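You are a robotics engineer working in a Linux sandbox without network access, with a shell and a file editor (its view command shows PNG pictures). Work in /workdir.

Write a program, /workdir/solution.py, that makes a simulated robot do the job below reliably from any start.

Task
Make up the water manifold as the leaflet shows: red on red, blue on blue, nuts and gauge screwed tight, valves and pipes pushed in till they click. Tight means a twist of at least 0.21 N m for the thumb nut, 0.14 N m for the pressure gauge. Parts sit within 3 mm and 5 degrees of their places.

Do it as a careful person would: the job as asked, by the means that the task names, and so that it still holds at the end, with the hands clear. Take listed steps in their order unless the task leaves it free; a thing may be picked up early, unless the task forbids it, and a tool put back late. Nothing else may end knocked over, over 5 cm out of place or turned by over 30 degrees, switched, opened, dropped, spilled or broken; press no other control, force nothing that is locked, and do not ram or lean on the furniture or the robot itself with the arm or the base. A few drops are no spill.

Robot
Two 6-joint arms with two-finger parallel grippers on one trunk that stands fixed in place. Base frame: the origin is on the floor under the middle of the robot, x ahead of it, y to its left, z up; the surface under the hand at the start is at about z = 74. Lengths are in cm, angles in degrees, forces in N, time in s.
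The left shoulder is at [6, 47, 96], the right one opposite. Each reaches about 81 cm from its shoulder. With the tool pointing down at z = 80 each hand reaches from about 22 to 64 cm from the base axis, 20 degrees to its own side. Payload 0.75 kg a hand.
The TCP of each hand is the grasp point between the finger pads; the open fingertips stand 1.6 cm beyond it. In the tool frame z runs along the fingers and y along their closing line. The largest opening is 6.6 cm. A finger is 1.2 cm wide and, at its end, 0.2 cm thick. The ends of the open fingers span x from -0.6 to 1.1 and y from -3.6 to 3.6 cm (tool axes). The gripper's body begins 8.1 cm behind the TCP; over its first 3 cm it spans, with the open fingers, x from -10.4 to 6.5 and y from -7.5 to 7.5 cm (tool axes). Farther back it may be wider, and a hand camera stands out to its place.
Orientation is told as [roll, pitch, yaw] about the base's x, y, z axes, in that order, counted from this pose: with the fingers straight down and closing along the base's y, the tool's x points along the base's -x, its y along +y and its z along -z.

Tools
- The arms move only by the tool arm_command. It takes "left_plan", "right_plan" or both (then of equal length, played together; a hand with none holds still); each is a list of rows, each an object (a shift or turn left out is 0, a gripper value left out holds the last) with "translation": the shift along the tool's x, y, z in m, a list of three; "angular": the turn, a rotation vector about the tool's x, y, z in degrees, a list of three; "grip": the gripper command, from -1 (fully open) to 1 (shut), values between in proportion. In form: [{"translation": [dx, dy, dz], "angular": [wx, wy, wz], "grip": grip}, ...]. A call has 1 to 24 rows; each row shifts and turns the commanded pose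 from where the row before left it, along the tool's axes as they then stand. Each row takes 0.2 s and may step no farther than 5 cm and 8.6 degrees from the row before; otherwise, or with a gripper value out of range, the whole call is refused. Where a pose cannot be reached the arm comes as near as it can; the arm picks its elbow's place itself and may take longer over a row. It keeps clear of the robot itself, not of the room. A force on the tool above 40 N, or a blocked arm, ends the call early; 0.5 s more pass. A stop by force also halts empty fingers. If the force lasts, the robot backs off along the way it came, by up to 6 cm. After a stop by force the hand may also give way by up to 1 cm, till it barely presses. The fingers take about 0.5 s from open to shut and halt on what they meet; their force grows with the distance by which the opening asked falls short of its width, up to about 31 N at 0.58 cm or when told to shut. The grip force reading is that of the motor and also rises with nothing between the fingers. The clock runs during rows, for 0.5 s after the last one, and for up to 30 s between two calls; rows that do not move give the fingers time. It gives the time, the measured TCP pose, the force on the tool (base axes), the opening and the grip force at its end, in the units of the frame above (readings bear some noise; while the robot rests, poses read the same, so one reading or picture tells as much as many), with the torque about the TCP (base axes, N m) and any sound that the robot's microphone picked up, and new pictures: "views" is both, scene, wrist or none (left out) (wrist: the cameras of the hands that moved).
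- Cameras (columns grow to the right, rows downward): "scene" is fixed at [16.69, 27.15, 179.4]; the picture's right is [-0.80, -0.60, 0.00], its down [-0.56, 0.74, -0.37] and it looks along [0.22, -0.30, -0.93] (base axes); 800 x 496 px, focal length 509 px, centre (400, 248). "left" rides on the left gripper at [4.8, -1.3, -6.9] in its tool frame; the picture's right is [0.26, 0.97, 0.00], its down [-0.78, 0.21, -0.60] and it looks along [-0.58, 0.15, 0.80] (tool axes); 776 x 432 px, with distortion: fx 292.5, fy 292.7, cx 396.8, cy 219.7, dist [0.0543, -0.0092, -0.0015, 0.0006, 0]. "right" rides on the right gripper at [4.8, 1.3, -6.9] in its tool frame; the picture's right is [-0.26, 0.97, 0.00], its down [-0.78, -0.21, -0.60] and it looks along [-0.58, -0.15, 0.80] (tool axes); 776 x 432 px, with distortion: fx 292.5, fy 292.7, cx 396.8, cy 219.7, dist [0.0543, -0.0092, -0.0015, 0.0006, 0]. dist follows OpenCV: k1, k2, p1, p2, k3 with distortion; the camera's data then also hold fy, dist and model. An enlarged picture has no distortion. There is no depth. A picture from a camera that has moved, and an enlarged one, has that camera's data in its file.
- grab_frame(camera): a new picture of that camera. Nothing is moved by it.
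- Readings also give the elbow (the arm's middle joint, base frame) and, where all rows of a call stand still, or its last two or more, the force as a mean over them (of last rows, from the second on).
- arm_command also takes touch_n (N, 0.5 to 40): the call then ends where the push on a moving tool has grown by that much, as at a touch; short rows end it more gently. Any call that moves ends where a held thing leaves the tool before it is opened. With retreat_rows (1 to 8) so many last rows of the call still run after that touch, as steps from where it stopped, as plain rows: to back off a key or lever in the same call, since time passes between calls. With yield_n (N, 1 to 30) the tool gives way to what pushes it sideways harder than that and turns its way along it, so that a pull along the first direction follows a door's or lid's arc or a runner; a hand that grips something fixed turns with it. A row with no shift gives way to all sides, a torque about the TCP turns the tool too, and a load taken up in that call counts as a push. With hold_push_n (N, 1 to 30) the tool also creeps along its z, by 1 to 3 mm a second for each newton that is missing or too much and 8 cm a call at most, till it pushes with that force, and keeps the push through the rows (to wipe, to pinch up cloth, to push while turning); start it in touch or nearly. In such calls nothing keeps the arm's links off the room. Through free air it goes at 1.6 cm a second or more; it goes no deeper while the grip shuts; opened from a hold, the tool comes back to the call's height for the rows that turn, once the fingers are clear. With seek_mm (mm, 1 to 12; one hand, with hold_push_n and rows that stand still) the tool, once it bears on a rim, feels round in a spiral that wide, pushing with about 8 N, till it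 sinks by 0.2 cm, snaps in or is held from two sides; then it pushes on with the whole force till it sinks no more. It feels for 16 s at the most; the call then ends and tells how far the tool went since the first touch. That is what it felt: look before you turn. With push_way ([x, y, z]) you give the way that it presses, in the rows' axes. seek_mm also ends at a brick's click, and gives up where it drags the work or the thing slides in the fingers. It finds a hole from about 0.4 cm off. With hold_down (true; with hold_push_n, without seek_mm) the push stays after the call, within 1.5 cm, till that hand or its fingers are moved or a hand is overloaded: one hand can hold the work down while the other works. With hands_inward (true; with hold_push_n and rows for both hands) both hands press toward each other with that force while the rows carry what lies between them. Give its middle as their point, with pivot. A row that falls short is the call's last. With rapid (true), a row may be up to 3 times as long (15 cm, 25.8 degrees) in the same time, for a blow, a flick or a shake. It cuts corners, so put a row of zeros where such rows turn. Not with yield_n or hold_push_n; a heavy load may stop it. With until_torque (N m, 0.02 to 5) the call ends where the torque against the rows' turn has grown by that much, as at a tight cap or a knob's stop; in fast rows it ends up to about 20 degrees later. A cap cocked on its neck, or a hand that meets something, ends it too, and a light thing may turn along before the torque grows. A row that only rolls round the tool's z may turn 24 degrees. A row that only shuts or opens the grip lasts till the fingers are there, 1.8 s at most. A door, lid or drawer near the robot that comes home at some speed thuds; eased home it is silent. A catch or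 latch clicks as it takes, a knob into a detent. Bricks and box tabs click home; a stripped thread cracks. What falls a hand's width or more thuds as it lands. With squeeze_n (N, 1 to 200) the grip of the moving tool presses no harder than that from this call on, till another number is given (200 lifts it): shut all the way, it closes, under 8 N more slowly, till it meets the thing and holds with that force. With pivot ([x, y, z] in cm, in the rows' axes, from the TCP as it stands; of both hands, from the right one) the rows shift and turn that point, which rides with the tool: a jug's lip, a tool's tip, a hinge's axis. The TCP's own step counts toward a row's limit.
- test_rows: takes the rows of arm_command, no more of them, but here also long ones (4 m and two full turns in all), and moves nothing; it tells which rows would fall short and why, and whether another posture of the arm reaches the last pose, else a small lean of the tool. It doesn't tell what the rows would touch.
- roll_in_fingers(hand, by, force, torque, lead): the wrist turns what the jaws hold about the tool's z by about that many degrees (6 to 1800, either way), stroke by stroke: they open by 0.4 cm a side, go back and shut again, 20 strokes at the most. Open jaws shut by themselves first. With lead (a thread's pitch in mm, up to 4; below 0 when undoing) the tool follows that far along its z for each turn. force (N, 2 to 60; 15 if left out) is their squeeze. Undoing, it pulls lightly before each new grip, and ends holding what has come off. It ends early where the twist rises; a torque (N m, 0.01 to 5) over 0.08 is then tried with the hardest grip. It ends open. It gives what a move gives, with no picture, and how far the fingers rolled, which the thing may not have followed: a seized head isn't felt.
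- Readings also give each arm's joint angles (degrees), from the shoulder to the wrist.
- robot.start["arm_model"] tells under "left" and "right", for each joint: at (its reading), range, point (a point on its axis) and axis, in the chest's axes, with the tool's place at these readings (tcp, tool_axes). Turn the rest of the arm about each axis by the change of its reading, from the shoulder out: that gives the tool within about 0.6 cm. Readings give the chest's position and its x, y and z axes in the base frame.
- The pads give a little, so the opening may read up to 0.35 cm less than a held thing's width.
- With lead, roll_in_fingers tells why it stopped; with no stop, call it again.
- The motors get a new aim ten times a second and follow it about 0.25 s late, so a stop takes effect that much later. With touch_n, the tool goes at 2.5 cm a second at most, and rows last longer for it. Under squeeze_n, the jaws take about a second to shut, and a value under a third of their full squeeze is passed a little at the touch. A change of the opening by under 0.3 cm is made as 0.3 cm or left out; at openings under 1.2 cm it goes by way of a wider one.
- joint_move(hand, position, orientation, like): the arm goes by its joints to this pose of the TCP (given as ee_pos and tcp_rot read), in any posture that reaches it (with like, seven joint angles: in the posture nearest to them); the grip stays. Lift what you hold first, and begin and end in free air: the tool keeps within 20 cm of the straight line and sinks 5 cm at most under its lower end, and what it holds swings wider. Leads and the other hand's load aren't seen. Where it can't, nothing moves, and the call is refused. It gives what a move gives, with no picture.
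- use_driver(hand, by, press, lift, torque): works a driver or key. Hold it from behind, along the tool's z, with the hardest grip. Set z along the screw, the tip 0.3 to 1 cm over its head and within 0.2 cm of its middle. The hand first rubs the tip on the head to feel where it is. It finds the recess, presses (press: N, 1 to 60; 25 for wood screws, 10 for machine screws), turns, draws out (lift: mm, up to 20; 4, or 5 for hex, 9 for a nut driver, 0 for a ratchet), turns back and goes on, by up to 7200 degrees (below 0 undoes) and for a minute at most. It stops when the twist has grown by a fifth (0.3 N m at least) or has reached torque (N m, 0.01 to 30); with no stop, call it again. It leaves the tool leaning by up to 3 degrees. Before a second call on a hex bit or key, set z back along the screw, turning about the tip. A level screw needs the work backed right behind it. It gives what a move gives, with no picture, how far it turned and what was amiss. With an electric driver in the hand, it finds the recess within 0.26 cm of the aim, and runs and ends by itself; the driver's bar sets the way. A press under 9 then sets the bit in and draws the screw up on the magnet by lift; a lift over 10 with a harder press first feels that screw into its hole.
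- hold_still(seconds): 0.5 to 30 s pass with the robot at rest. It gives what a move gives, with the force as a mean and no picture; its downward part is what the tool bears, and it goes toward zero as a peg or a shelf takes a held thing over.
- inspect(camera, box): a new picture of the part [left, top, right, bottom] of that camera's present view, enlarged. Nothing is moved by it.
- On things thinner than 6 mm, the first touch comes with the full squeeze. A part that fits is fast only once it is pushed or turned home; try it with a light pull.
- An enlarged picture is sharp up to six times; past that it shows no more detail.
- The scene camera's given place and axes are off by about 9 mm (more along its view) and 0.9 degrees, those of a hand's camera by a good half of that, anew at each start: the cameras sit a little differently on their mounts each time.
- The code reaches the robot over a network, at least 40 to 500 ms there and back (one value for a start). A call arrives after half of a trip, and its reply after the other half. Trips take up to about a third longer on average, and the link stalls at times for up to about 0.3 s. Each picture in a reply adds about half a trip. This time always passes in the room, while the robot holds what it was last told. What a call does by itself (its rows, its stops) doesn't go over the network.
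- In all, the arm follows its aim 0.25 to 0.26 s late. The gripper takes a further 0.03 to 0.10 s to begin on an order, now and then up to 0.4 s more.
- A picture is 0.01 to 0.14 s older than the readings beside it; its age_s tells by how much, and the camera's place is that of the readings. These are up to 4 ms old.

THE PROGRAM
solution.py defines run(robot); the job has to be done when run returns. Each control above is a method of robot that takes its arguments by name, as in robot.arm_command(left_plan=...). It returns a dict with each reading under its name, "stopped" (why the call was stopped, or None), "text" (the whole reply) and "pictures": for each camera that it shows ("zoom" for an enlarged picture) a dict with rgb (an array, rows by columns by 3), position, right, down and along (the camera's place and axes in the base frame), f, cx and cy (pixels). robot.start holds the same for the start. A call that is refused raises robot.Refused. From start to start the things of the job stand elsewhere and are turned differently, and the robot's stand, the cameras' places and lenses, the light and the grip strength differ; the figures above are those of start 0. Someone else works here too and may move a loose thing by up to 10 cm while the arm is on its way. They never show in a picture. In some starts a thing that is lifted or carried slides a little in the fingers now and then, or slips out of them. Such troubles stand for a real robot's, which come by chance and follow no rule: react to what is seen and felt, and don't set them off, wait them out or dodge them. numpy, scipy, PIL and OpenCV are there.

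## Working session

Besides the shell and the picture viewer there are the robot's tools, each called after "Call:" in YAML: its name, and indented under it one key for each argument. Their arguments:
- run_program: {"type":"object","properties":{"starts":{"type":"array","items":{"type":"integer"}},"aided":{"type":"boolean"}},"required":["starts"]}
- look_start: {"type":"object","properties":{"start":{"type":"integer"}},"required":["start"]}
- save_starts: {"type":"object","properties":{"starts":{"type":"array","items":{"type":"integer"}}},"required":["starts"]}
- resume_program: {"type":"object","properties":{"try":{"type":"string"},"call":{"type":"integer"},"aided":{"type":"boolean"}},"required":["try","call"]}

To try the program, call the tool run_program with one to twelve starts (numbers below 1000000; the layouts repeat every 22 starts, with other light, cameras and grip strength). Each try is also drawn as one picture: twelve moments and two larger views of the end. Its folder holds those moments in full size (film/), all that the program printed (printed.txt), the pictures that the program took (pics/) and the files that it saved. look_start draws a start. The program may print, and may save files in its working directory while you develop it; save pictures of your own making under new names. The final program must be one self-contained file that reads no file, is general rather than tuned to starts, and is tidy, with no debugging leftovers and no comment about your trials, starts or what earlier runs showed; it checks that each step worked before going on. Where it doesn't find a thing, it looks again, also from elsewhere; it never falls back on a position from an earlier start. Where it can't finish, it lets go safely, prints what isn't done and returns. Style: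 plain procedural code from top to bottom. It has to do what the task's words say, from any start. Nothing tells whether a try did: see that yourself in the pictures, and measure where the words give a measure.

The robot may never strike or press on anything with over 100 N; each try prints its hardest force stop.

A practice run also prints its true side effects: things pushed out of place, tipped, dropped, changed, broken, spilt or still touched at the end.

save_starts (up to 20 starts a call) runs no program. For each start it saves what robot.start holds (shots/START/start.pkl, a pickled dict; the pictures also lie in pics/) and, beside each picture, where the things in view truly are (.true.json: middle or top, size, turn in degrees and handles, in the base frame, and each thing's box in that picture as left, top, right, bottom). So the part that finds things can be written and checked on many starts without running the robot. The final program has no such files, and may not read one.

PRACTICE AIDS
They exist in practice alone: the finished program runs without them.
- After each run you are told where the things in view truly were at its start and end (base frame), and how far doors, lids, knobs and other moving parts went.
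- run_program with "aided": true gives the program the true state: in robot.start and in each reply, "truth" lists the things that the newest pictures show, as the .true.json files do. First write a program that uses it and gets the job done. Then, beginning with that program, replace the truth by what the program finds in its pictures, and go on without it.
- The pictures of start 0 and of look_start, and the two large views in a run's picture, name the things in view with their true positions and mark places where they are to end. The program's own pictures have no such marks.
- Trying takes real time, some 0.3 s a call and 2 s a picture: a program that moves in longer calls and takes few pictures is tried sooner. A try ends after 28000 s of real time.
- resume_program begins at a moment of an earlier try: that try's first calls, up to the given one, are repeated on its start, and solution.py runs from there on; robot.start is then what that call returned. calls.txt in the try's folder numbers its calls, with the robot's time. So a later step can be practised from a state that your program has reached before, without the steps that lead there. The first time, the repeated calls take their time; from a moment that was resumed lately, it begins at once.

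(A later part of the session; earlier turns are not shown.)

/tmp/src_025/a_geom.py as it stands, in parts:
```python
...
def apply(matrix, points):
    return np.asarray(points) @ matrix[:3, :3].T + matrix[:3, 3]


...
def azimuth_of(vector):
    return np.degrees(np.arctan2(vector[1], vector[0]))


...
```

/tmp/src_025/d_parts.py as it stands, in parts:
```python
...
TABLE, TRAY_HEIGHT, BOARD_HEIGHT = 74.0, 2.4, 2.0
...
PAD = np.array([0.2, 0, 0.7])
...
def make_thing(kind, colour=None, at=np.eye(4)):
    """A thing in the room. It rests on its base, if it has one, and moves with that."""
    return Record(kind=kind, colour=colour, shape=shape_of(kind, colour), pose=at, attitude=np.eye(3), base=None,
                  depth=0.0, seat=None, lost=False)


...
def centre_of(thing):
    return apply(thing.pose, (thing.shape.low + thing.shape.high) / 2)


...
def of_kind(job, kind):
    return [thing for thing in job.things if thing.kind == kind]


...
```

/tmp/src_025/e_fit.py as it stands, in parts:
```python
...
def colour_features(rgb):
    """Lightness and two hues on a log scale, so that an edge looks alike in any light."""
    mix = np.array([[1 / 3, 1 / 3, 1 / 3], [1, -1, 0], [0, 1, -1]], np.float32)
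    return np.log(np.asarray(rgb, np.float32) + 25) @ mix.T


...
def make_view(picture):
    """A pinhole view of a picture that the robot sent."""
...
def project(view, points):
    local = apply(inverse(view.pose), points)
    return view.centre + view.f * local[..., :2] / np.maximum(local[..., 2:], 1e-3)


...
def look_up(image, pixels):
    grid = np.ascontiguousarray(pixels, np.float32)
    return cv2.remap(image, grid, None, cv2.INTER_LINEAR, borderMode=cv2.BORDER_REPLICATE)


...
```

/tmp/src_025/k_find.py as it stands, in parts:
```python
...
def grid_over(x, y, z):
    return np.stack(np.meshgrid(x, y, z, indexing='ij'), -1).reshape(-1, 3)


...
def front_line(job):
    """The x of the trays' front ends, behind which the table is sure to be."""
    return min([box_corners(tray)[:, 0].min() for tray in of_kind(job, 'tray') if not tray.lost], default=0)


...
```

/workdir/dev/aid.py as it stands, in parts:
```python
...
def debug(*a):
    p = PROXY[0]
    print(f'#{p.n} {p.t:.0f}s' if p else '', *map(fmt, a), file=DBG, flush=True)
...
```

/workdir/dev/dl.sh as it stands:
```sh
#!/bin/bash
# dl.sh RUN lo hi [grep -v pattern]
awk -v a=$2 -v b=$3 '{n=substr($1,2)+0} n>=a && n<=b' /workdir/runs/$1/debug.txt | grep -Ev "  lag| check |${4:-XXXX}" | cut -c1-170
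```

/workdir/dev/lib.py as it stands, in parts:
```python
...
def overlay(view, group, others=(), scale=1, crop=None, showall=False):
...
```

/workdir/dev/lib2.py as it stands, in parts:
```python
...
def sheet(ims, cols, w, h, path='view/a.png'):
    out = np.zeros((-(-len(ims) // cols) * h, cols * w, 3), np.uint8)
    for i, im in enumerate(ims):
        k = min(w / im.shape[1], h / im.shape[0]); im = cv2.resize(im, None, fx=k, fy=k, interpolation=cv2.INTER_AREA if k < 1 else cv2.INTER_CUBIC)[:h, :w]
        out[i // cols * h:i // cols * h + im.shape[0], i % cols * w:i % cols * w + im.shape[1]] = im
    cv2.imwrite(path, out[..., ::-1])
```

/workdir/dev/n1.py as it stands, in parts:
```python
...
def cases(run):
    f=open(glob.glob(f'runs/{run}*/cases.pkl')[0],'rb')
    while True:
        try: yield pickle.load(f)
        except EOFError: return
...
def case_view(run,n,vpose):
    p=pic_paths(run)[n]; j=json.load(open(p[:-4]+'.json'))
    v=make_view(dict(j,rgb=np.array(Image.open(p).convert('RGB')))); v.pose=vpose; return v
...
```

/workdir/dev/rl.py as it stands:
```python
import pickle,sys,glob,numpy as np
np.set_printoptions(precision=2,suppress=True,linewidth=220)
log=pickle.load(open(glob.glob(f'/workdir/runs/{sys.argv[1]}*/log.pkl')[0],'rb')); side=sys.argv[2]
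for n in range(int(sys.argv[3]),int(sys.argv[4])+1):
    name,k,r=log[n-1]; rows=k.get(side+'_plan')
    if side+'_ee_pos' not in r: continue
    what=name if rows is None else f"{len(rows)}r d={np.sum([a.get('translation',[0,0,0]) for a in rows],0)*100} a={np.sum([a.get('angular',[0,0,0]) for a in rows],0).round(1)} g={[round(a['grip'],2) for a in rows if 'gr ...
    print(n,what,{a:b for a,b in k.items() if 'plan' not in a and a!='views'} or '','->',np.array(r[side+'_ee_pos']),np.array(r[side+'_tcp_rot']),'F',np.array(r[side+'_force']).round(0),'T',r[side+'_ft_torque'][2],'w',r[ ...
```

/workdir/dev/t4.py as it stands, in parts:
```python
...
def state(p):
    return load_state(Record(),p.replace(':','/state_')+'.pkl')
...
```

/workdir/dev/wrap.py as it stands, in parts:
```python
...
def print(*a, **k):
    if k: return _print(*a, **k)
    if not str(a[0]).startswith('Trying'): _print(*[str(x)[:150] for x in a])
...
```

```bash
cd /workdir && cat > /tmp/a.py <<'E'
exec(open('/workdir/dev/t4.py').read())
ims=[]
for s in (33,34,35,36,37,38,39,40,41,44,45,50):
    job=state(f'025_start{s}:32')
    p=json.load(open(f'runs/025_start{s}/pics/004_scene.json')); p['rgb']=np.array(Image.open(f'runs/025_start{s}/pics/004_scene.png').convert('RGB'))
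    v=make_view(p); v.pose=job.camera; f=front_line(job)
    mid=np.mean([centre_of(t) for t in of_kind(job,'tray')],0)
    xs=f+np.arange(8,-10,-.1); ys=mid[1]+np.arange(70,-70,-.2)
    im=look_up(v.rgb,project(v,grid_over(xs,ys,TABLE)).reshape(len(xs),-1,2))
    ft=colour_features(im); w=np.median(ft[40:70].reshape(-1,3),0)
    wood=(np.abs(ft-w)[...,1:]<.08).all(-1)[:,100:-100].mean(1)
    print(s,s%22,'front %.1f'%f,'mid %.1f'%mid[0],'edge-front %.1f'%(xs[80:][np.argmax(wood[80:]<.4)]-f), 'edge-mid %.1f'%(xs[80:][np.argmax(wood[80:]<.4)]-mid[0]))
    im[80,::3]=(0,255,0); ims.append(im)
sheet(ims,2,700,180)
E
python /tmp/a.py
```

```text
33 11 front 28.3 mid 45.8 edge-front -3.4 edge-mid -20.9
34 12 front 32.2 mid 50.1 edge-front -2.5 edge-mid -20.5
35 13 front 31.5 mid 49.5 edge-front -2.0 edge-mid -20.0
36 14 front 26.5 mid 44.9 edge-front -2.7 edge-mid -21.1
37 15 front 32.7 mid 50.3 edge-front -2.9 edge-mid -20.5
38 16 front 30.0 mid 46.7 edge-front -5.1 edge-mid -21.8
39 17 front 28.1 mid 45.9 edge-front -2.1 edge-mid -19.9
40 18 front 31.9 mid 49.8 edge-front -1.4 edge-mid -19.3
41 19 front 36.9 mid 54.5 edge-front -2.0 edge-mid -19.6
44 0 front 27.6 mid 44.5 edge-front -3.9 edge-mid -20.8
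45 1 front 27.8 mid 44.7 edge-front -4.3 edge-mid -21.1Traceback (most recent call last):
  File "/tmp/a.py", line 5, in <module>
    p=json.load(open(f'runs/025_start{s}/pics/004_scene.json')); p['rgb']=np.array(Image.open(f'runs/025_start{s}/pics/004_scene.png').convert('RGB'))
                ~~~~^^^^^^^^^^^^^^^^^^^^^^^^^^^^^^^^^^^^^^^^^^
FileNotFoundError: [Errno 2] No such file or directory: 'runs/025_start50/pics/004_scene.json'
```

View /workdir/view/a.png

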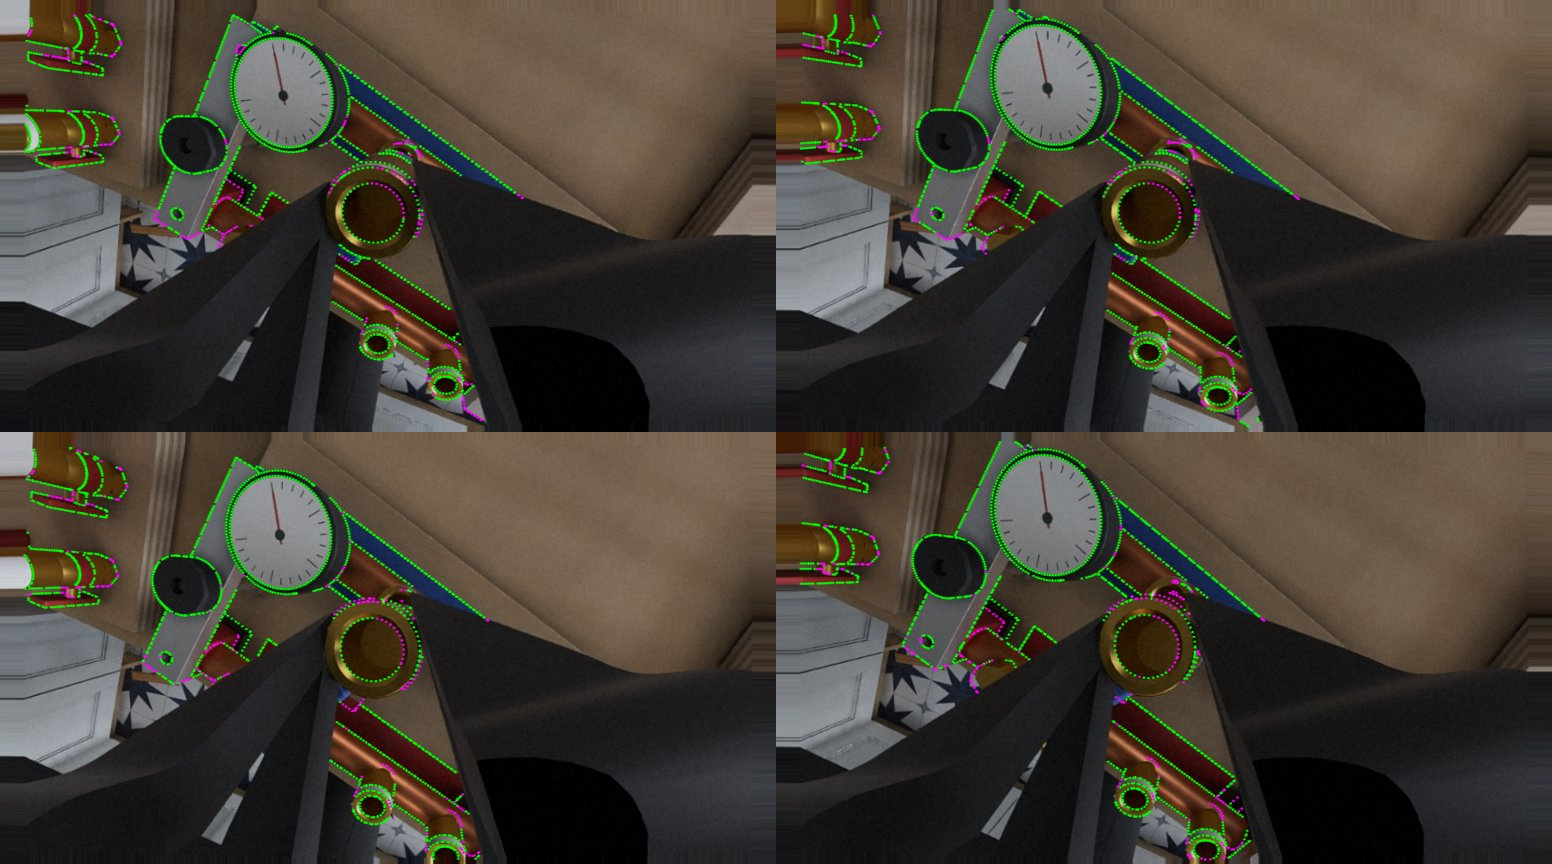

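```bash
cd /workdir && cat > dev/vy.py <<'E'
import pickle,sys,glob,re,numpy as np
for d in sorted(sum([glob.glob(f'/workdir/runs/{p}*') for p in sys.argv[1:]],[])):
    log=pickle.load(open(d+'/log.pkl','rb')); board=None; hist={}
    for n,(name,k,r) in enumerate(log,1):
        T=r.get('truth') or []
        board=next((t for t in T if 'board' in t['name']),board)
        for t in T:
            if 'valve' in t['name'] and abs(t['foot_top_z'][0]-80)<.25:
                a=np.radians(board['yaw']); o=np.subtract(t['centre'],board['centre'])
                key=(round((o[0]*np.cos(a)+o[1]*np.sin(a)+2.9)/5.8),int(-o[0]*np.sin(a)+o[1]*np.cos(a)>0))
                e=int((t['yaw']-board['yaw']+180)%360-180); h=hist.setdefault(key,[])
                if not h or h[-1][1]!=e: h.append((n,e))
    L=open(d+'/debug.txt').read()
    puts=[(int(m[1]),float(m[2].split()[-1])) for m in re.finditer(r'#(\d+) \S+ == put \w+ valve \w+ \[(.*?)\]',L)]
    sw=[(int(m[1]),float(m[2])) for m in re.finditer(r'#(\d+) \S+ swivel (\S+)',L)]
    if hist: print(d[14:])
    for key,h in sorted(hist.items(),key=lambda kv:kv[1][0]):
        p=min([q for q in puts if q[0]>=h[0][0]] or [(0,0)])
        print('  ',key,h[:7],'| swivel',[s for s in sw if p[0]-16<s[0]<=p[0]],'put',p)
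E
python dev/vy.py 025
```

```text
025_start34
   (1, 1) [(661, -1), (665, 1)] | swivel [(664, -2.58), (666, 0.49)] put (670, -0.32)
   (0, 1) [(704, 0), (938, -1)] | swivel [(706, 0.43)] put (709, 1.45)
   (1, 0) [(795, -3), (1011, -4), (1013, -3)] | swivel [(797, 0.51)] put (800, 0.68)
   (2, 0) [(830, -3), (831, -2)] | swivel [(832, -0.06)] put (835, -1.11)
   (0, 0) [(864, -3)] | swivel [(866, -0.4)] put (869, -1.32)
025_start35
   (-1, 1) [(45, -80)] | swivel [] put (0, 0)
025_start36
   (0, 1) [(595, 1)] | swivel [(597, 0.33)] put (600, 0.59)
   (1, 0) [(665, -5), (666, -6), (668, -5), (669, -4), (671, -5)] | swivel [(667, -3.34), (669, -2.53), (671, -2.96), (673, -4.15)] put (677, -3.05)
   (2, 1) [(710, 2), (711, 1)] | swivel [(712, -0.33)] put (715, 0.15)
   (0, 0) [(752, -4), (755, -3), (756, -2)] | swivel [(754, -1.73), (756, -0.55)] put (759, -1.21)
   (2, 0) [(779, -4), (782, -2), (783, -1)] | swivel [(781, -2.77), (783, -0.99)] put (786, -1.54)
025_start38
   (2, 1) [(596, 6), (599, 0)] | swivel [(598, 6.09), (600, 0.41)] put (603, -0.53)
   (0, 1) [(658, -1)] | swivel [(660, -0.36)] put (663, -2.68)
   (2, 0) [(697, -3), (698, -4), (700, -3), (702, -2), (903, -3)] | swivel [(699, -1.76), (701, -0.81)] put (704, -0.86)
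   (1, 0) [(736, -4), (739, -3)] | swivel [(738, -1.53), (740, -1.26)] put (743, -1.24)
   (0, 0) [(768, -2)] | swivel [(770, -0.32)] put (773, -0.67)
025_start39
   (1, 1) [(722, 14), (765, 0)] | swivel [(764, 15.11), (766, 0.49)] put (769, -0.14)
   (0, 1) [(807, -7), (813, -2), (815, 0)] | swivel [(809, -6.68), (812, -7.03), (814, -2.0), (816, -0.71)] put (819, 1.07)
   (2, 0) [(851, 0), (854, -1), (856, -2), (885, -1), (888, -2), (914, -1), (916, -2)] | swivel [(853, 1.77), (855, 1.06)] put (858, 1.62)
   (1, 0) [(887, -1), (1117, -2), (1119, -1), (1120, -2), (1121, -1)] | swivel [(889, 0.07)] put (892, 1.89)
   (0, 0) [(915, -3), (1150, -4)] | swivel [(917, -1.19)] put (920, -2.54)
025_start40
   (1, 1) [(844, -3), (847, -2)] | swivel [(846, -2.19), (848, -0.95)] put (851, -0.9)
   (1, 0) [(881, -2), (1089, -1)] | swivel [(883, 0.55)] put (886, -2.24)
   (2, 1) [(914, -2), (915, -3), (948, -2), (950, -3)] | swivel [(916, -0.46)] put (919, -0.05)
   (0, 0) [(948, -3)] | swivel [(951, -0.88)] put (954, -2.1)
   (2, 0) [(979, -2)] | swivel [(981, -1.03)] put (984, -1.02)
025_start41
   (2, 0) [(46, -179)] | swivel [] put (0, 0)
025_start44
   (1, 1) [(625, -2)] | swivel [(627, -0.72)] put (630, 0.47)
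   (0, 0) [(660, 1)] | swivel [(662, -0.34)] put (665, -0.27)
   (1, 0) [(692, -8), (728, 0), (729, 1)] | swivel [(694, 0.55)] put (697, -7.38)
   (2, 1) [(756, 3)] | swivel [(758, 0.66)] put (761, 0.98)
   (2, 0) [(791, 1), (793, 2), (795, 0), (1087, 1)] | swivel [(794, 1.89), (796, 0.62)] put (799, -1.0)
025_start45
   (1, 1) [(284, -89)] | swivel [] put (0, 0)
025_start50
   (1, 1) [(868, -1)] | swivel [(870, -0.26)] put (873, 1.19)
   (2, 0) [(937, -5), (938, -9), (939, -10), (943, -3), (945, -1), (946, 0)] | swivel [(940, -7.06), (942, -8.55), (944, -2.91), (946, -0.52)] put (949, -1.18)
   (2, 1) [(981, 1)] | swivel [(1115, 2.21), (1117, 1.1)] put (1120, 2.07)
   (1, 0) [(1113, -1), (1116, -2), (1118, -3)] | swivel [(1115, 2.21), (1117, 1.1)] put (1120, 2.07)
   (0, 0) [(1268, 0), (1269, 1), (1271, 0)] | swivel [(1270, 1.37), (1272, 0.67)] put (1275, -2.28)
```

```bash
cd /workdir && cat dev/n1.py; python dev/rl.py 025_start36 left 663 674 -j | cut -c1-190;  dev/dl.sh 025_start36 660 677 'settle|look |aim|focus header'
```

```text
exec(open('/workdir/dev/lib2.py').read())
def cases(run):
    f=open(glob.glob(f'runs/{run}*/cases.pkl')[0],'rb')
    while True:
        try: yield pickle.load(f)
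        except EOFError: return
@cache
def pic_paths(run):
    log=pickle.load(open(glob.glob(f'runs/{run}*/log.pkl')[0],'rb'))
    ps=sorted([p for p in glob.glob(f'runs/{run}*/pics/*.png') if ('left' in p or 'right' in p) and '/000_' not in p],key=lambda p:int(os.path.basename(p).split('_')[0]))
    ns=[n for n,(a,k,r) in enumerate(log,1) if k.get('views')=='wrist']
    assert len(ps)==len(ns),(len(ps),len(ns))
    return dict(zip(ns,ps))
def case_view(run,n,vpose):
    p=pic_paths(run)[n]; j=json.load(open(p[:-4]+'.json'))
    v=make_view(dict(j,rgb=np.array(Image.open(p).convert('RGB')))); v.pose=vpose; return v
def case(run,n,more=None):
    for c in cases(run):
        if c[0]==n and c[1]==more: return case_view(run,n,c[2]),[make_thing(*t) for t in c[3]],[make_thing(*t) for t in c[4]],c[5]
663 4r d=[0.48 0.2  1.92] a=[-0.7  0.8 -0.1] g=[]  -> [28.19 -1.66 87.94] [ -0.3 -10.2 -14.8] F [ 2. -5. 15.] T 0.04 w 2.49 J [68.5 36.5  0.  71.  -8.7 66.5 56.7]
664 4r d=[0.52 0.3  1.21] a=[-1.6  1.3  0.4] g=[]  -> [28.22 -1.58 87.76] [  0.   -9.9 -14.8] F [-6. 16. 18.] T -0.02 w 2.49 J [68.4 36.7  0.  70.9 -8.6 66.7 56.5]
665 4r d=[0.75 0.42 1.67] a=[-1.6  1.4  0.3] g=[]  -> [27.86 -1.55 86.65] [  0.3  -9.5 -15. ] F [  4. -14.  24.] T 0.09 w 2.49 J [68.7 37.4  0.  71.7 -8.5 65.7 56.8]
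666 4r d=[-1.83 -1.48 -5.54] a=[ 6.  -5.  -0.9] g=[]  -> [27.91 -1.55 86.76] [  0.3  -9.8 -15. ] F [  6. -11.  -8.] T 0.04 w 2.49 J [68.7 37.3  0.  71.7 -8.8 65.6 56.9]
667 1r d=[0. 0. 0.] a=[-0. -0. -0.] g=[]  -> [27.91 -1.55 86.76] [  0.3  -9.8 -15. ] F [  6. -11.  -9.] T -0.04 w 2.49 J [68.7 37.3  0.  71.7 -8.8 65.6 56.9]
668 2r d=[0.69 0.37 1.73] a=[-2.6  1.1 -2.9] g=[]  -> [27.85 -1.48 86.79] [  0.4 -10.2 -12. ] F [-3. 15. -4.] T -0.16 w 2.46 J [69.  37.3  0.  71.7 -9.5 66.  60.5]
669 1r d=[0. 0. 0.] a=[-0.  0.  0.] g=[]  -> [27.85 -1.48 86.79] [  0.4 -10.2 -12. ] F [-3. 14. -4.] T -0.14 w 2.46 J [69.  37.3  0.  71.7 -9.5 66.  60.5]
670 2r d=[ 0.05  0.07 -0.04] a=[-0.5 -0.4 -2.2] g=[]  -> [27.77 -1.49 86.78] [  0.3 -10.5  -9. ] F [-2. 10. -4.] T 0.02 w 2.44 J [ 69.3  37.5   0.   71.5 -10.1  66.4  64. ]
671 1r d=[ 0. -0.  0.] a=[ 0. -0. -0.] g=[]  -> [27.76 -1.49 86.78] [  0.3 -10.5  -8.9] F [-2. 10. -4.] T 0.03 w 2.44 J [ 69.3  37.5   0.   71.5 -10.1  66.5  64. ]
672 2r d=[ 0.1  -0.04 -0.01] a=[-0.5 -0.3 -3.4] g=[]  -> [27.68 -1.47 86.77] [  0.3 -10.7  -5.7] F [-4. 17. -4.] T 0.03 w 2.35 J [ 69.5  37.7   0.   71.1 -10.5  67.   67.6]
673 1r d=[0. 0. 0.] a=[0. 0. 0.] g=[]  -> [27.68 -1.47 86.77] [  0.3 -10.7  -5.7] F [-5. 15. -4.] T -0.01 w 2.35 J [ 69.5  37.7   0.   71.1 -10.5  67.   67.6]
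674 2r d=[ 0.09 -0.   -0.  ] a=[-0.8 -0.2 -4.3] g=[]  -> [27.59 -1.49 86.77] [  0.2 -11.   -1.7] F [-6. 19. -5.] T -0.1 w 2.32 J [ 69.9  38.    0.   70.5 -11.1  67.9  72. ]
#661 1335s   focus board 611 0.87 [ 0.01 -0.03  0.    0.    0.    0.05]
#661 1335s held 252 0.91 [ 0.01 -0.   -0.01  0.16  0.13  0.21]
#662 1337s lower to 1.20 at 1.51 [ 0.03  0.01  0.31 -0.12 -0.3   0.05] [ 0.1   1.35  0.58 -0.13 -0.4   0.06]
#663 1338s press 3 [ 0.01  0.02  0.63 -0.34 -0.36  0.1 ] [ 0.19  2.44  0.7  -0.4  -0.4   0.1 ] [2.2, -5.3, 15.2] 2.49
#664 1340s press 9 [ 0.04  0.1   0.45  0.02 -0.14  0.15] [ 0.04  3.58  0.77 -0.42  0.02  0.21] [-5.8, 15.9, 17.6] 2.49
#665 1341s == arm_command stopped: None heard: snap
#665 1341s press 15 [-0.33  0.13 -0.66  0.4   0.17 -0.02] [ 0.24  4.25  0.83 -0.46  0.92  0.42] [4.3, -13.5, 24.0] 2.49
#667 1343s   focus board 569 0.84 [-0.03  0.03  0.   -0.   -0.    0.06]
#667 1343s held 253 0.90 [-0.15  0.   -0.69  1.09  0.18  3.2 ]
#667 1343s swivel -3.34 0.16
#669 1346s   focus board 558 0.84 [ 0.03 -0.02  0.   -0.   -0.   -0.02]
#669 1346s held 239 0.92 [-0.03 -0.01  0.    1.06 -0.48  2.05]
#669 1346s swivel -2.53 0.19
#671 1349s   focus board 553 0.86 [-0.   -0.02  0.    0.    0.    0.01]
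#671 1349s held 246 0.91 [-0.07  0.01  0.03  1.01  0.08  3.33]
#671 1349s swivel -2.96 0.19
#673 1351s   focus board 541 0.85 [ 0.01  0.    0.    0.   -0.   -0.04]
#673 1351s held 251 0.92 [-0.1   0.03  0.05  1.22  0.19  4.27]
#673 1351s swivel -4.15 0.17
#677 1356s   focus board 692 0.88 [ 0.01 -0.01  0.    0.   -0.   -0.02]
#677 1356s   focus valve 89 0.80 [-0.14  0.05  0.09 -0.91 -0.39 -3.06]
#677 1356s == put red valve True [-0.02 -0.15  0.09  0.59 -0.81 -3.05]
#677 1356s == route blue valve right 0.57 [ 33.39 -21.53  74.4 ] lean 0.75
```

```bash
cd /workdir && cat > /tmp/a.py <<'E'
exec(open('/workdir/dev/n1.py').read())
R=[]
for f in glob.glob('runs/02[25]*/state_*.pkl'):
    job=pickle.load(open(f,'rb'))
    for a in job.arms:
        if a.held and a.held.kind=='valve':
            h=inverse(a.hold); R.append((round(azimuth_of(h[:3,1])%180),a.width,round(apply(h,PAD)[2],1)))
print(' '.join(f'{a}:{w}({z})' for a,w,z in sorted(R)))
# close-ups of handles
ims=[]
for run in ('025_start34','025_start38','025_start44'):
    k=0
    for c in cases(run):
        if c[1]=='h' and c[3][0][0]=='valve':
            k+=1
            if k%6!=2: continue
            v=case_view(run,c[0],c[2]); g=[make_thing(*t) for t in c[3]]; o=[make_thing(*t) for t in c[4]]
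            im=overlay(v,g,o,3); u=project(v,apply(g[0].pose,(0,-1.2,5.2)))*3
            a=np.maximum(u-190,0).astype(int); ims.append(im[a[1]:a[1]+380,a[0]:a[0]+380])
sheet(ims[:12],4,380,380)
E
python /tmp/a.py
```

```text
0:2.48(6.7) 0:2.5(6.6) 0:2.5(6.6) 1:2.49(6.7) 1:2.49(6.7) 2:2.48(6.7) 3:2.48(6.8) 14:2.32(6.7) 19:2.33(6.8) 20:2.3(6.5) 20:2.3(6.8) 21:2.3(6.7) 21:2.31(6.6) 24:2.32(6.6) 30:2.4(6.7) 45:2.49(6.9) 45:2.5(6.9) 46:2.48(6.8) 46:2.49(6.8) 54:2.3(6.6) 75:3.77(4.7) 83:1.47(0.6) 87:3.7(4.7) 87:3.71(4.6) 90:3.7(4.6) 91:1.48(0.7) 95:3.74(4.6) 96:3.76(4.7) 97:3.74(4.6) 98:3.76(4.7) 98:3.77(4.7) 99:3.74(4.6) 99:3.74(4.7) 99:3.75(4.8) 99:3.78(4.7) 99:3.78(4.7) 100:1.46(0.7) 100:3.72(4.7) 100:3.74(4.7) 100:3.74(4.7) 101:3.77(4.8) 102:3.76(4.8) 103:3.74(4.6) 104:1.26(0.8) 105:2.41(7.4) 107:1.46(0.6) 108:2.32(7.3) 108:3.77(4.8) 108:3.78(4.6) 112:3.76(4.8) 113:2.31(7.3) 114:3.74(4.8) 120:1.46(0.7) 120:1.47(0.8) 120:3.71(4.7) 120:3.71(4.7) 120:3.71(4.8) 121:3.71(4.7) 122:2.31(7.4) 123:1.47(0.8) 134:2.5(6.7) 135:2.49(6.8) 138:2.48(6.8) 155:2.31(6.6) 157:2.32(6.4) 159:2.33(6.9) 175:2.45(6.8) 176:2.5(6.6) 178:2.49(6.5) 178:2.5(6.7) 178:2.5(6.7) 179:2.48(6.6) 179:2.48(6.7) 179:2.48(6.8) 179:2.48(7.0) 179:2.48(7.1) 179:2.49(6.6) 179:2.5(6.7) 179:2.5(6.7) 179:2.5(7.0) 179:2.51(6.7) 180:2.48(6.7) 180:2.49(6.7) 180:2.49(6.9) 180:2.5(6.8)
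```

```bash
cd /workdir && wc -l src/*.py && cat src/a_*.py src/b_*.py src/d_*.py
```

```text
    89 src/a_geom.py
    52 src/b_arm_model.py
   121 src/c_rays.py
   185 src/d_parts.py
   217 src/e_fit.py
    98 src/g_room.py
   352 src/h_hands.py
   287 src/i_plan.py
   415 src/j_skills.py
   290 src/k_find.py
   172 src/l_board.py
   110 src/m_main.py
  2388 total
"""Assembles the water manifold of the leaflet with two arms.

Every part has a small solid model. The models are fitted to the edges in the pictures: in the scene camera to
find the parts, in the hand cameras to find where the hand and the part in it truly are. Lengths are in cm.
"""
from functools import cache
from itertools import product, takewhile
from types import SimpleNamespace as Record

import cv2
import numpy as np
from numpy.linalg import inv as inverse, norm
from scipy.interpolate import interpn
from scipy.optimize import linear_sum_assignment
from scipy.sparse import csr_matrix
from scipy.sparse.csgraph import dijkstra
from scipy.spatial import ConvexHull
from scipy.spatial.transform import Rotation

# ---------------------------------------------------------------- poses

X, Y, Z = np.eye(3)


def unit(v):
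    return np.asarray(v, float) / norm(v, axis=-1, keepdims=True)


def turn(vector):
    """Rotation matrix of a rotation vector in degrees."""
    return cv2.Rodrigues(np.radians(np.asarray(vector, float)))[0]


def turn_vector(rotation):
    return Rotation.from_matrix(rotation).as_rotvec(degrees=True)


def pose(position=(0, 0, 0), rotation=np.eye(3)):
    matrix = np.eye(4)
    matrix[:3, :3], matrix[:3, 3] = rotation, position
    return matrix


def flat_pose(x, y, z, yaw=0.0):
    return pose((x, y, z), turn(Z * yaw))


def apply(matrix, points):
    return np.asarray(points) @ matrix[:3, :3].T + matrix[:3, 3]


def shifted(matrix, shift):
    return pose(matrix[:3, 3] + shift, matrix[:3, :3])


def twist_pose(twist):
    return pose(twist[:3], turn(twist[3:]))


def pose_twist(matrix):
    return np.r_[matrix[:3, 3], turn_vector(matrix[:3, :3])]


def about(frame, twist):
    """The move that shifts and turns things by a twist that is given in the frame's axes."""
    return frame @ twist_pose(twist) @ inverse(frame)


def azimuth_of(vector):
    return np.degrees(np.arctan2(vector[1], vector[0]))


def yaw_of(matrix):
    return azimuth_of(matrix[:, 0])


def wrap(angle, period=360.0):
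    return (angle + period / 2) % period - period / 2


def angle_between(a, b):
    return np.degrees(np.arccos(np.clip(unit(a) @ unit(b), -1, 1)))


def gap(a, b):
    """Distance and angle between two poses."""
    return norm(a[:3, 3] - b[:3, 3]), norm(turn_vector(a[:3, :3].T @ b[:3, :3]))


# ---------------------------------------------------------------- the arm's geometry

TOOL_DOWN = np.diag([-1.0, 1.0, -1.0])
JOINT_LOW, JOINT_HIGH = np.array([-175, -104, 2, -175, -105, -175]), np.array([175, 70, 178, 175, 126, 175])
UPPER_ARM, UPPER_BEND, FOREARM, HAND_LENGTH = 30.6, 11.3, 30.0, 20.0


def tool_rotation(azimuth, lean=0.0):
    """The tool pointing down, its camera behind it as seen along the azimuth, and its tip leaning that way."""
    return turn(Z * azimuth) @ turn(Y * -lean) @ TOOL_DOWN


def forward(shoulder, joints):
    """The tool's pose at these joint angles, and a point and the direction of each joint's axis."""
    frame, points, axes = pose(shoulder), [], []
    bends = joints + np.array([0, UPPER_BEND, -UPPER_BEND, 0, 0, 0])
    for axis, angle, length in zip((Z, Y, Y, Z, Y, Z), bends, (0, UPPER_ARM, FOREARM, 0, HAND_LENGTH, 0)):
        points.append(frame[:3, 3])
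        axes.append(frame[:3, :3] @ axis)
        frame = frame @ pose(rotation=turn(axis * angle)) @ pose(Z * length)
    return frame, np.array(points), np.array(axes)


def jacobian(shoulder, joints):
    """The tool's shift and turn, in the base's axes, for one degree of each joint."""
    tool, points, axes = forward(shoulder, joints)
    return np.r_[np.radians(np.cross(axes, tool[:3, 3] - points)).T, axes.T]


def backward(shoulder, tools):
    """Joint angles (elbow up, wrist not flipped) for one tool pose or many, and the reach that is left."""
    wrist = tools[..., :3, 3] - HAND_LENGTH * tools[..., :3, 2] - shoulder
    away = norm(wrist, axis=-1)
    waist = np.arctan2(wrist[..., 1], wrist[..., 0])
    elbow = np.arccos(np.clip((away ** 2 - UPPER_ARM ** 2 - FOREARM ** 2) / (2 * UPPER_ARM * FOREARM), -1, 1))
    upper = np.arccos(wrist[..., 2] / away) - np.arctan2(FOREARM * np.sin(elbow), UPPER_ARM + FOREARM * np.cos(elbow))
    forearm = Rotation.from_euler('ZY', np.stack([waist, upper + elbow], -1).reshape(-1, 2)).inv().as_matrix()
    rest = forearm.reshape(*waist.shape, 3, 3) @ tools[..., :3, :3]
    angles = np.stack([waist, upper, elbow, np.arctan2(rest[..., 1, 2], rest[..., 0, 2]),
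                       np.arccos(np.clip(rest[..., 2, 2], -1, 1)), np.arctan2(rest[..., 2, 1], -rest[..., 2, 0])], -1)
    return np.degrees(angles) - np.array([0, UPPER_BEND, -UPPER_BEND, 0, 0, 0]), UPPER_ARM + FOREARM - away


def base_twist(start, end):
    """The shift and turn from one pose to another, in the base's axes."""
    return np.r_[end[:3, 3] - start[:3, 3], turn_vector(end[:3, :3] @ start[:3, :3].T)]


def twisted(matrix, twist):
    return pose(matrix[:3, 3] + twist[:3], turn(twist[3:]) @ matrix[:3, :3])


# ---------------------------------------------------------------- the kit and the hand

TABLE, TRAY_HEIGHT, BOARD_HEIGHT = 74.0, 2.4, 2.0
STUD_X, ROW_Y, STUD_TOP, BLOCK_HEIGHT = 12.8, 5.5, 8.7, 4.1
PORT_X, GAUGE_X, PORT_TOP, GAUGE_PORT_TOP, VALVE_TOP, SOCKET_DEPTH = (-2.9, 2.9, 8.7), -8.7, 6.0, 5.2, 7.6, 2.0
HANDLE_DIP = 16.0
SIDE = {RED: -1, BLUE: 1}
SUNK = {'valve': 2.0, 'pipe': 2.1, 'gauge': 1.0}
BASES = ('board', 'tray', 'leaflet')
TIGHT = {'nut': 0.21, 'gauge': 0.14}
NAMES = {RED: 'red ', BLUE: 'blue ', None: ''}


def socket(bottom, top, at=(0, 0, 0)):
    return lathe([(1.2, bottom, BRASS), (1.2, top - 0.55, SILVER), (1.27, top - 0.55, SILVER), (1.27, top - 0.12, SILVER),
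                  (1.2, top - 0.12, BRASS), (1.2, top, BRASS), (0.95, top, BRASS), (0.8, top - 0.15, BORE),
                  (0.8, top - SOCKET_DEPTH, BORE), (0, top - SOCKET_DEPTH, BORE)], at)


def dark_hole(radius, x, y, top):
    return lathe([(radius, top + 0.01, HOLE), (0, top + 0.01, HOLE)], (x, y, 0))


def board_solids(_):
    top = BOARD_HEIGHT
    solids = [box((-16.5, 16.5), (-10, 10), (0, top), WOOD)]
    solids += [box((-10, 10), (side * 3.125, side * 7.875), (top, top + 0.02), colour) for colour, side in SIDE.items()]
    for x in (-STUD_X, STUD_X):
        solids += [lathe([(0.35, top, ANY), (0.35, STUD_TOP - 1.35, STEEL), (0.38, STUD_TOP - 1.3, STEEL),
                          (0.38, STUD_TOP - 0.2, STEEL), (0.27, STUD_TOP, STEEL), (0, STUD_TOP, STEEL)], (x, 0, 0)),
                   prism(polygon(6, 0.68), top, top + 0.6, ANY, (x, 0, 0))]
        for y in (-ROW_Y, ROW_Y):
            for side in (-1, 1):
                solids += [box((x - 1.52, x + 1.52), (y + side * 1.67, y + side * 2.0), (top, top + 0.94), BLACK),
                           box((x + side * 1.18, x + side * 1.52), (y - 2.0, y + 2.0), (top, top + 0.94), BLACK)]
    return solids


def header_solids(colour):
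    axis = (0, 0, 2.6)
    solids = [lathe([(1.2, -11.75, COPPER), (1.2, 11.75, COPPER)], axis, ALONG_X),
              lathe([(1.1, 13.85, colour), (1.1, 16.1, colour), (0, 16.1, colour)], axis, ALONG_X),
              prism(polygon(6, 1.25, 30), -14.7, -13.85, BRASS, axis, ALONG_X)]
    for x in (-STUD_X, STUD_X):
        solids += [box((x - 1.06, x + 1.06), (-1.55, 1.55), (0, BLOCK_HEIGHT), colour),
                   lathe([(0.3, BLOCK_HEIGHT, colour), (0.3, 4.6, colour), (0.15, 4.8, colour), (0, 4.8, colour)], (x, 0, 0))]
    solids += [socket(3.2, PORT_TOP, (x, 0, 0)) for x in PORT_X]
    if colour == RED:
        return solids + [prism(polygon(6, 1.1, 30), 3.4, 5.1, BRASS, (GAUGE_X, 0, 0))]
    top = GAUGE_PORT_TOP
    return solids + [lathe([(1.07, 3.2, BRASS), (1.07, top, BRASS), (0.77, top, BRASS), (0.65, top - 0.12, BORE),
                            (0.65, top - 1.2, BORE), (0, top - 1.2, BORE)], (GAUGE_X, 0, 0))]


def valve_solids(colour):
    return [lathe([(0, 0, COPPER), (0.75, 0, COPPER), (0.75, 2.0, COPPER)]), prism(polygon(6, 1.2), 2.0, 3.2, BRASS),
            lathe([(1.2, 3.2, BRASS), (1.2, 3.64, colour), (1.2, 4.55, BRASS)]), socket(4.55, VALVE_TOP),
            box((-0.6, 0.6), (-2.42, -1.95), (2.68, 5.9), colour),
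            lathe([(0.3, -1.95, BRASS), (0.3, -1.1, BRASS)], (0, 0, 3.9), ALONG_Y)]


def pipe_solids(colour):
    return [lathe([(0, 0, colour), (0.75, 0, colour), (0.75, 8.86, WHITE), (0.92, 8.86, WHITE), (0.92, 10, WHITE), (0, 10, WHITE)])]


def nut_solids(_):
    return [lathe([(0.42, 0, BRASS), (0.85, 0, BRASS), (0.85, 0.5, BLACK), (1.51, 0.5, BLACK), (1.51, 1.55, BLACK),
                   (1.39, 1.7, BLACK), (0, 1.7, BLACK)]), dark_hole(0.42, 0, 0, -0.02)]


def bar_solids(_):
    holes = ((0.4, -ROW_Y), (0.46, 0), (0.4, ROW_Y))
    return [box((-1.2, 1.2), (-6.8, 6.8), (0, 1.2), STEEL)] + [dark_hole(r, 0, y, top) for r, y in holes for top in (-0.02, 1.2)]


def gauge_solids(_):
    return [lathe([(0, 0, BRASS), (0.58, 0, BRASS), (0.58, 1.0, BRASS), (0.8, 1.0, BRASS), (0.8, 2.2, BLACK),
                   (2.4, 2.2, BLACK), (2.4, 4.15, BLACK), (2.18, 4.25, WHITE), (0, 4.25, WHITE)])]


def tray_slots(colour):
    """Where a tray holds its parts, seen from its header's place: kind, pose, and whether it is a hole."""
    side, top = SIDE[colour], TRAY_HEIGHT
    slots = [('header', flat_pose(0, 0, top), False), ('bar', flat_pose(7.7, side * 11.5, top), False),
             ('nut', flat_pose(14, side * 9, top), False)]
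    for x in (-12, -5.5, 1):
        slots += [('valve', flat_pose(x, side * 17, 0.4, -90), True), ('pipe', flat_pose(x, side * 10, 0.3), True)]
    return slots + [('gauge', flat_pose(14, side * 17, top - 1.0), True)] * (colour == BLUE)


def tray_solids(colour):
    holes = [dark_hole(0.65 if kind == 'gauge' else 0.85, *slot[:2, 3], TRAY_HEIGHT)
             for kind, slot, hole in tray_slots(colour) if hole]
    return [box((-16.2, 16.8), (SIDE[colour] * -2.7, SIDE[colour] * 20.2), (0, TRAY_HEIGHT), WOOD)] + holes


def leaflet_solids(_):
    return [prism(rectangle((0, 19), (-21, 21)), 0, 26, PAPER, top_outline=rectangle((15.3, 15.6), (-21, 21)))]


def table_solids(_):
    return [box((20, 110), (-85, 85), (-3, 0), WOOD)]


# A finger's cross-sections from its tip back: z, its least and greatest x, and its inner and outer face.
FINGER = np.array([(1.6, -0.16, 0.82, 0, 0.15), (-3.2, -1.89, 1.82, 0.46, 2.1), (-3.8, -2.1, 2.2, 0.52, 2.2),
                   (-4.6, -2.4, 3.0, 0.6, 2.6), (-5.9, -2.7, 3.0, 0.7, 2.6), (-8.1, -2.3, 2.5, 0.7, 2.6)])
PAD = np.array([0.2, 0, 0.7])


def finger_solids(side, tip_material=HAND):
    outlines = [rectangle(row[1:3], side * row[3:]) for row in FINGER]
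    return [prism(outlines[i], FINGER[i, 0], FINGER[i + 1, 0], HAND if i else tip_material, top_outline=outlines[i + 1])
            for i in range(len(FINGER) - 1)]


SOLIDS = {'board': board_solids, 'header': header_solids, 'valve': valve_solids, 'pipe': pipe_solids, 'nut': nut_solids,
          'bar': bar_solids, 'gauge': gauge_solids, 'tray': tray_solids, 'leaflet': leaflet_solids, 'table': table_solids,
          'finger': finger_solids, 'fingertip': lambda side: finger_solids(side, BLACK)}


@cache
def shape_of(kind, colour):
    return make_shape(SOLIDS[kind](colour))


def make_thing(kind, colour=None, at=np.eye(4)):
    """A thing in the room. It rests on its base, if it has one, and moves with that."""
    return Record(kind=kind, colour=colour, shape=shape_of(kind, colour), pose=at, attitude=np.eye(3), base=None,
                  depth=0.0, seat=None, lost=False)


def name_of(thing):
    return NAMES[thing.colour] + thing.kind


def centre_of(thing):
    return apply(thing.pose, (thing.shape.low + thing.shape.high) / 2)


def root_of(thing):
    return thing if thing.base is None else root_of(thing.base)


def is_lost(thing):
    return thing.lost or (thing.base is not None and is_lost(thing.base))


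def lift_off(thing):
    """Notes that a thing no longer rests where it did."""
    if thing.seat:
        thing.seat.part, thing.seat.fast, thing.seat.done = None, False, False
    thing.base, thing.seat = None, None


def lose(thing):
    lift_off(thing)
    thing.lost = True


def come_to_rest(part, place):
    """Notes on what a part rests, how deep in it, and which way up."""
    part.base, part.depth, part.attitude, part.seat = place.base, place.depth, part.pose[:3, :3], place.seat
    if place.seat:
        place.seat.part = part


def rolled_down(at):
    """A lying valve's pose once it has rolled till its handle touches the ground."""
    dip = np.degrees(np.arctan2(at[2, 1], abs(at[2, 0])))
    return at @ flat_pose(0, 0, 0, np.copysign(1, at[2, 0]) * (dip - HANDLE_DIP))


def of_kind(job, kind):
    return [thing for thing in job.things if thing.kind == kind]


def index_of(things, thing):
    return next(index for index, other in enumerate(things) if other is thing)


def without(things, left_out):
    return [thing for thing in things if not any(thing is other for other in left_out)]
```

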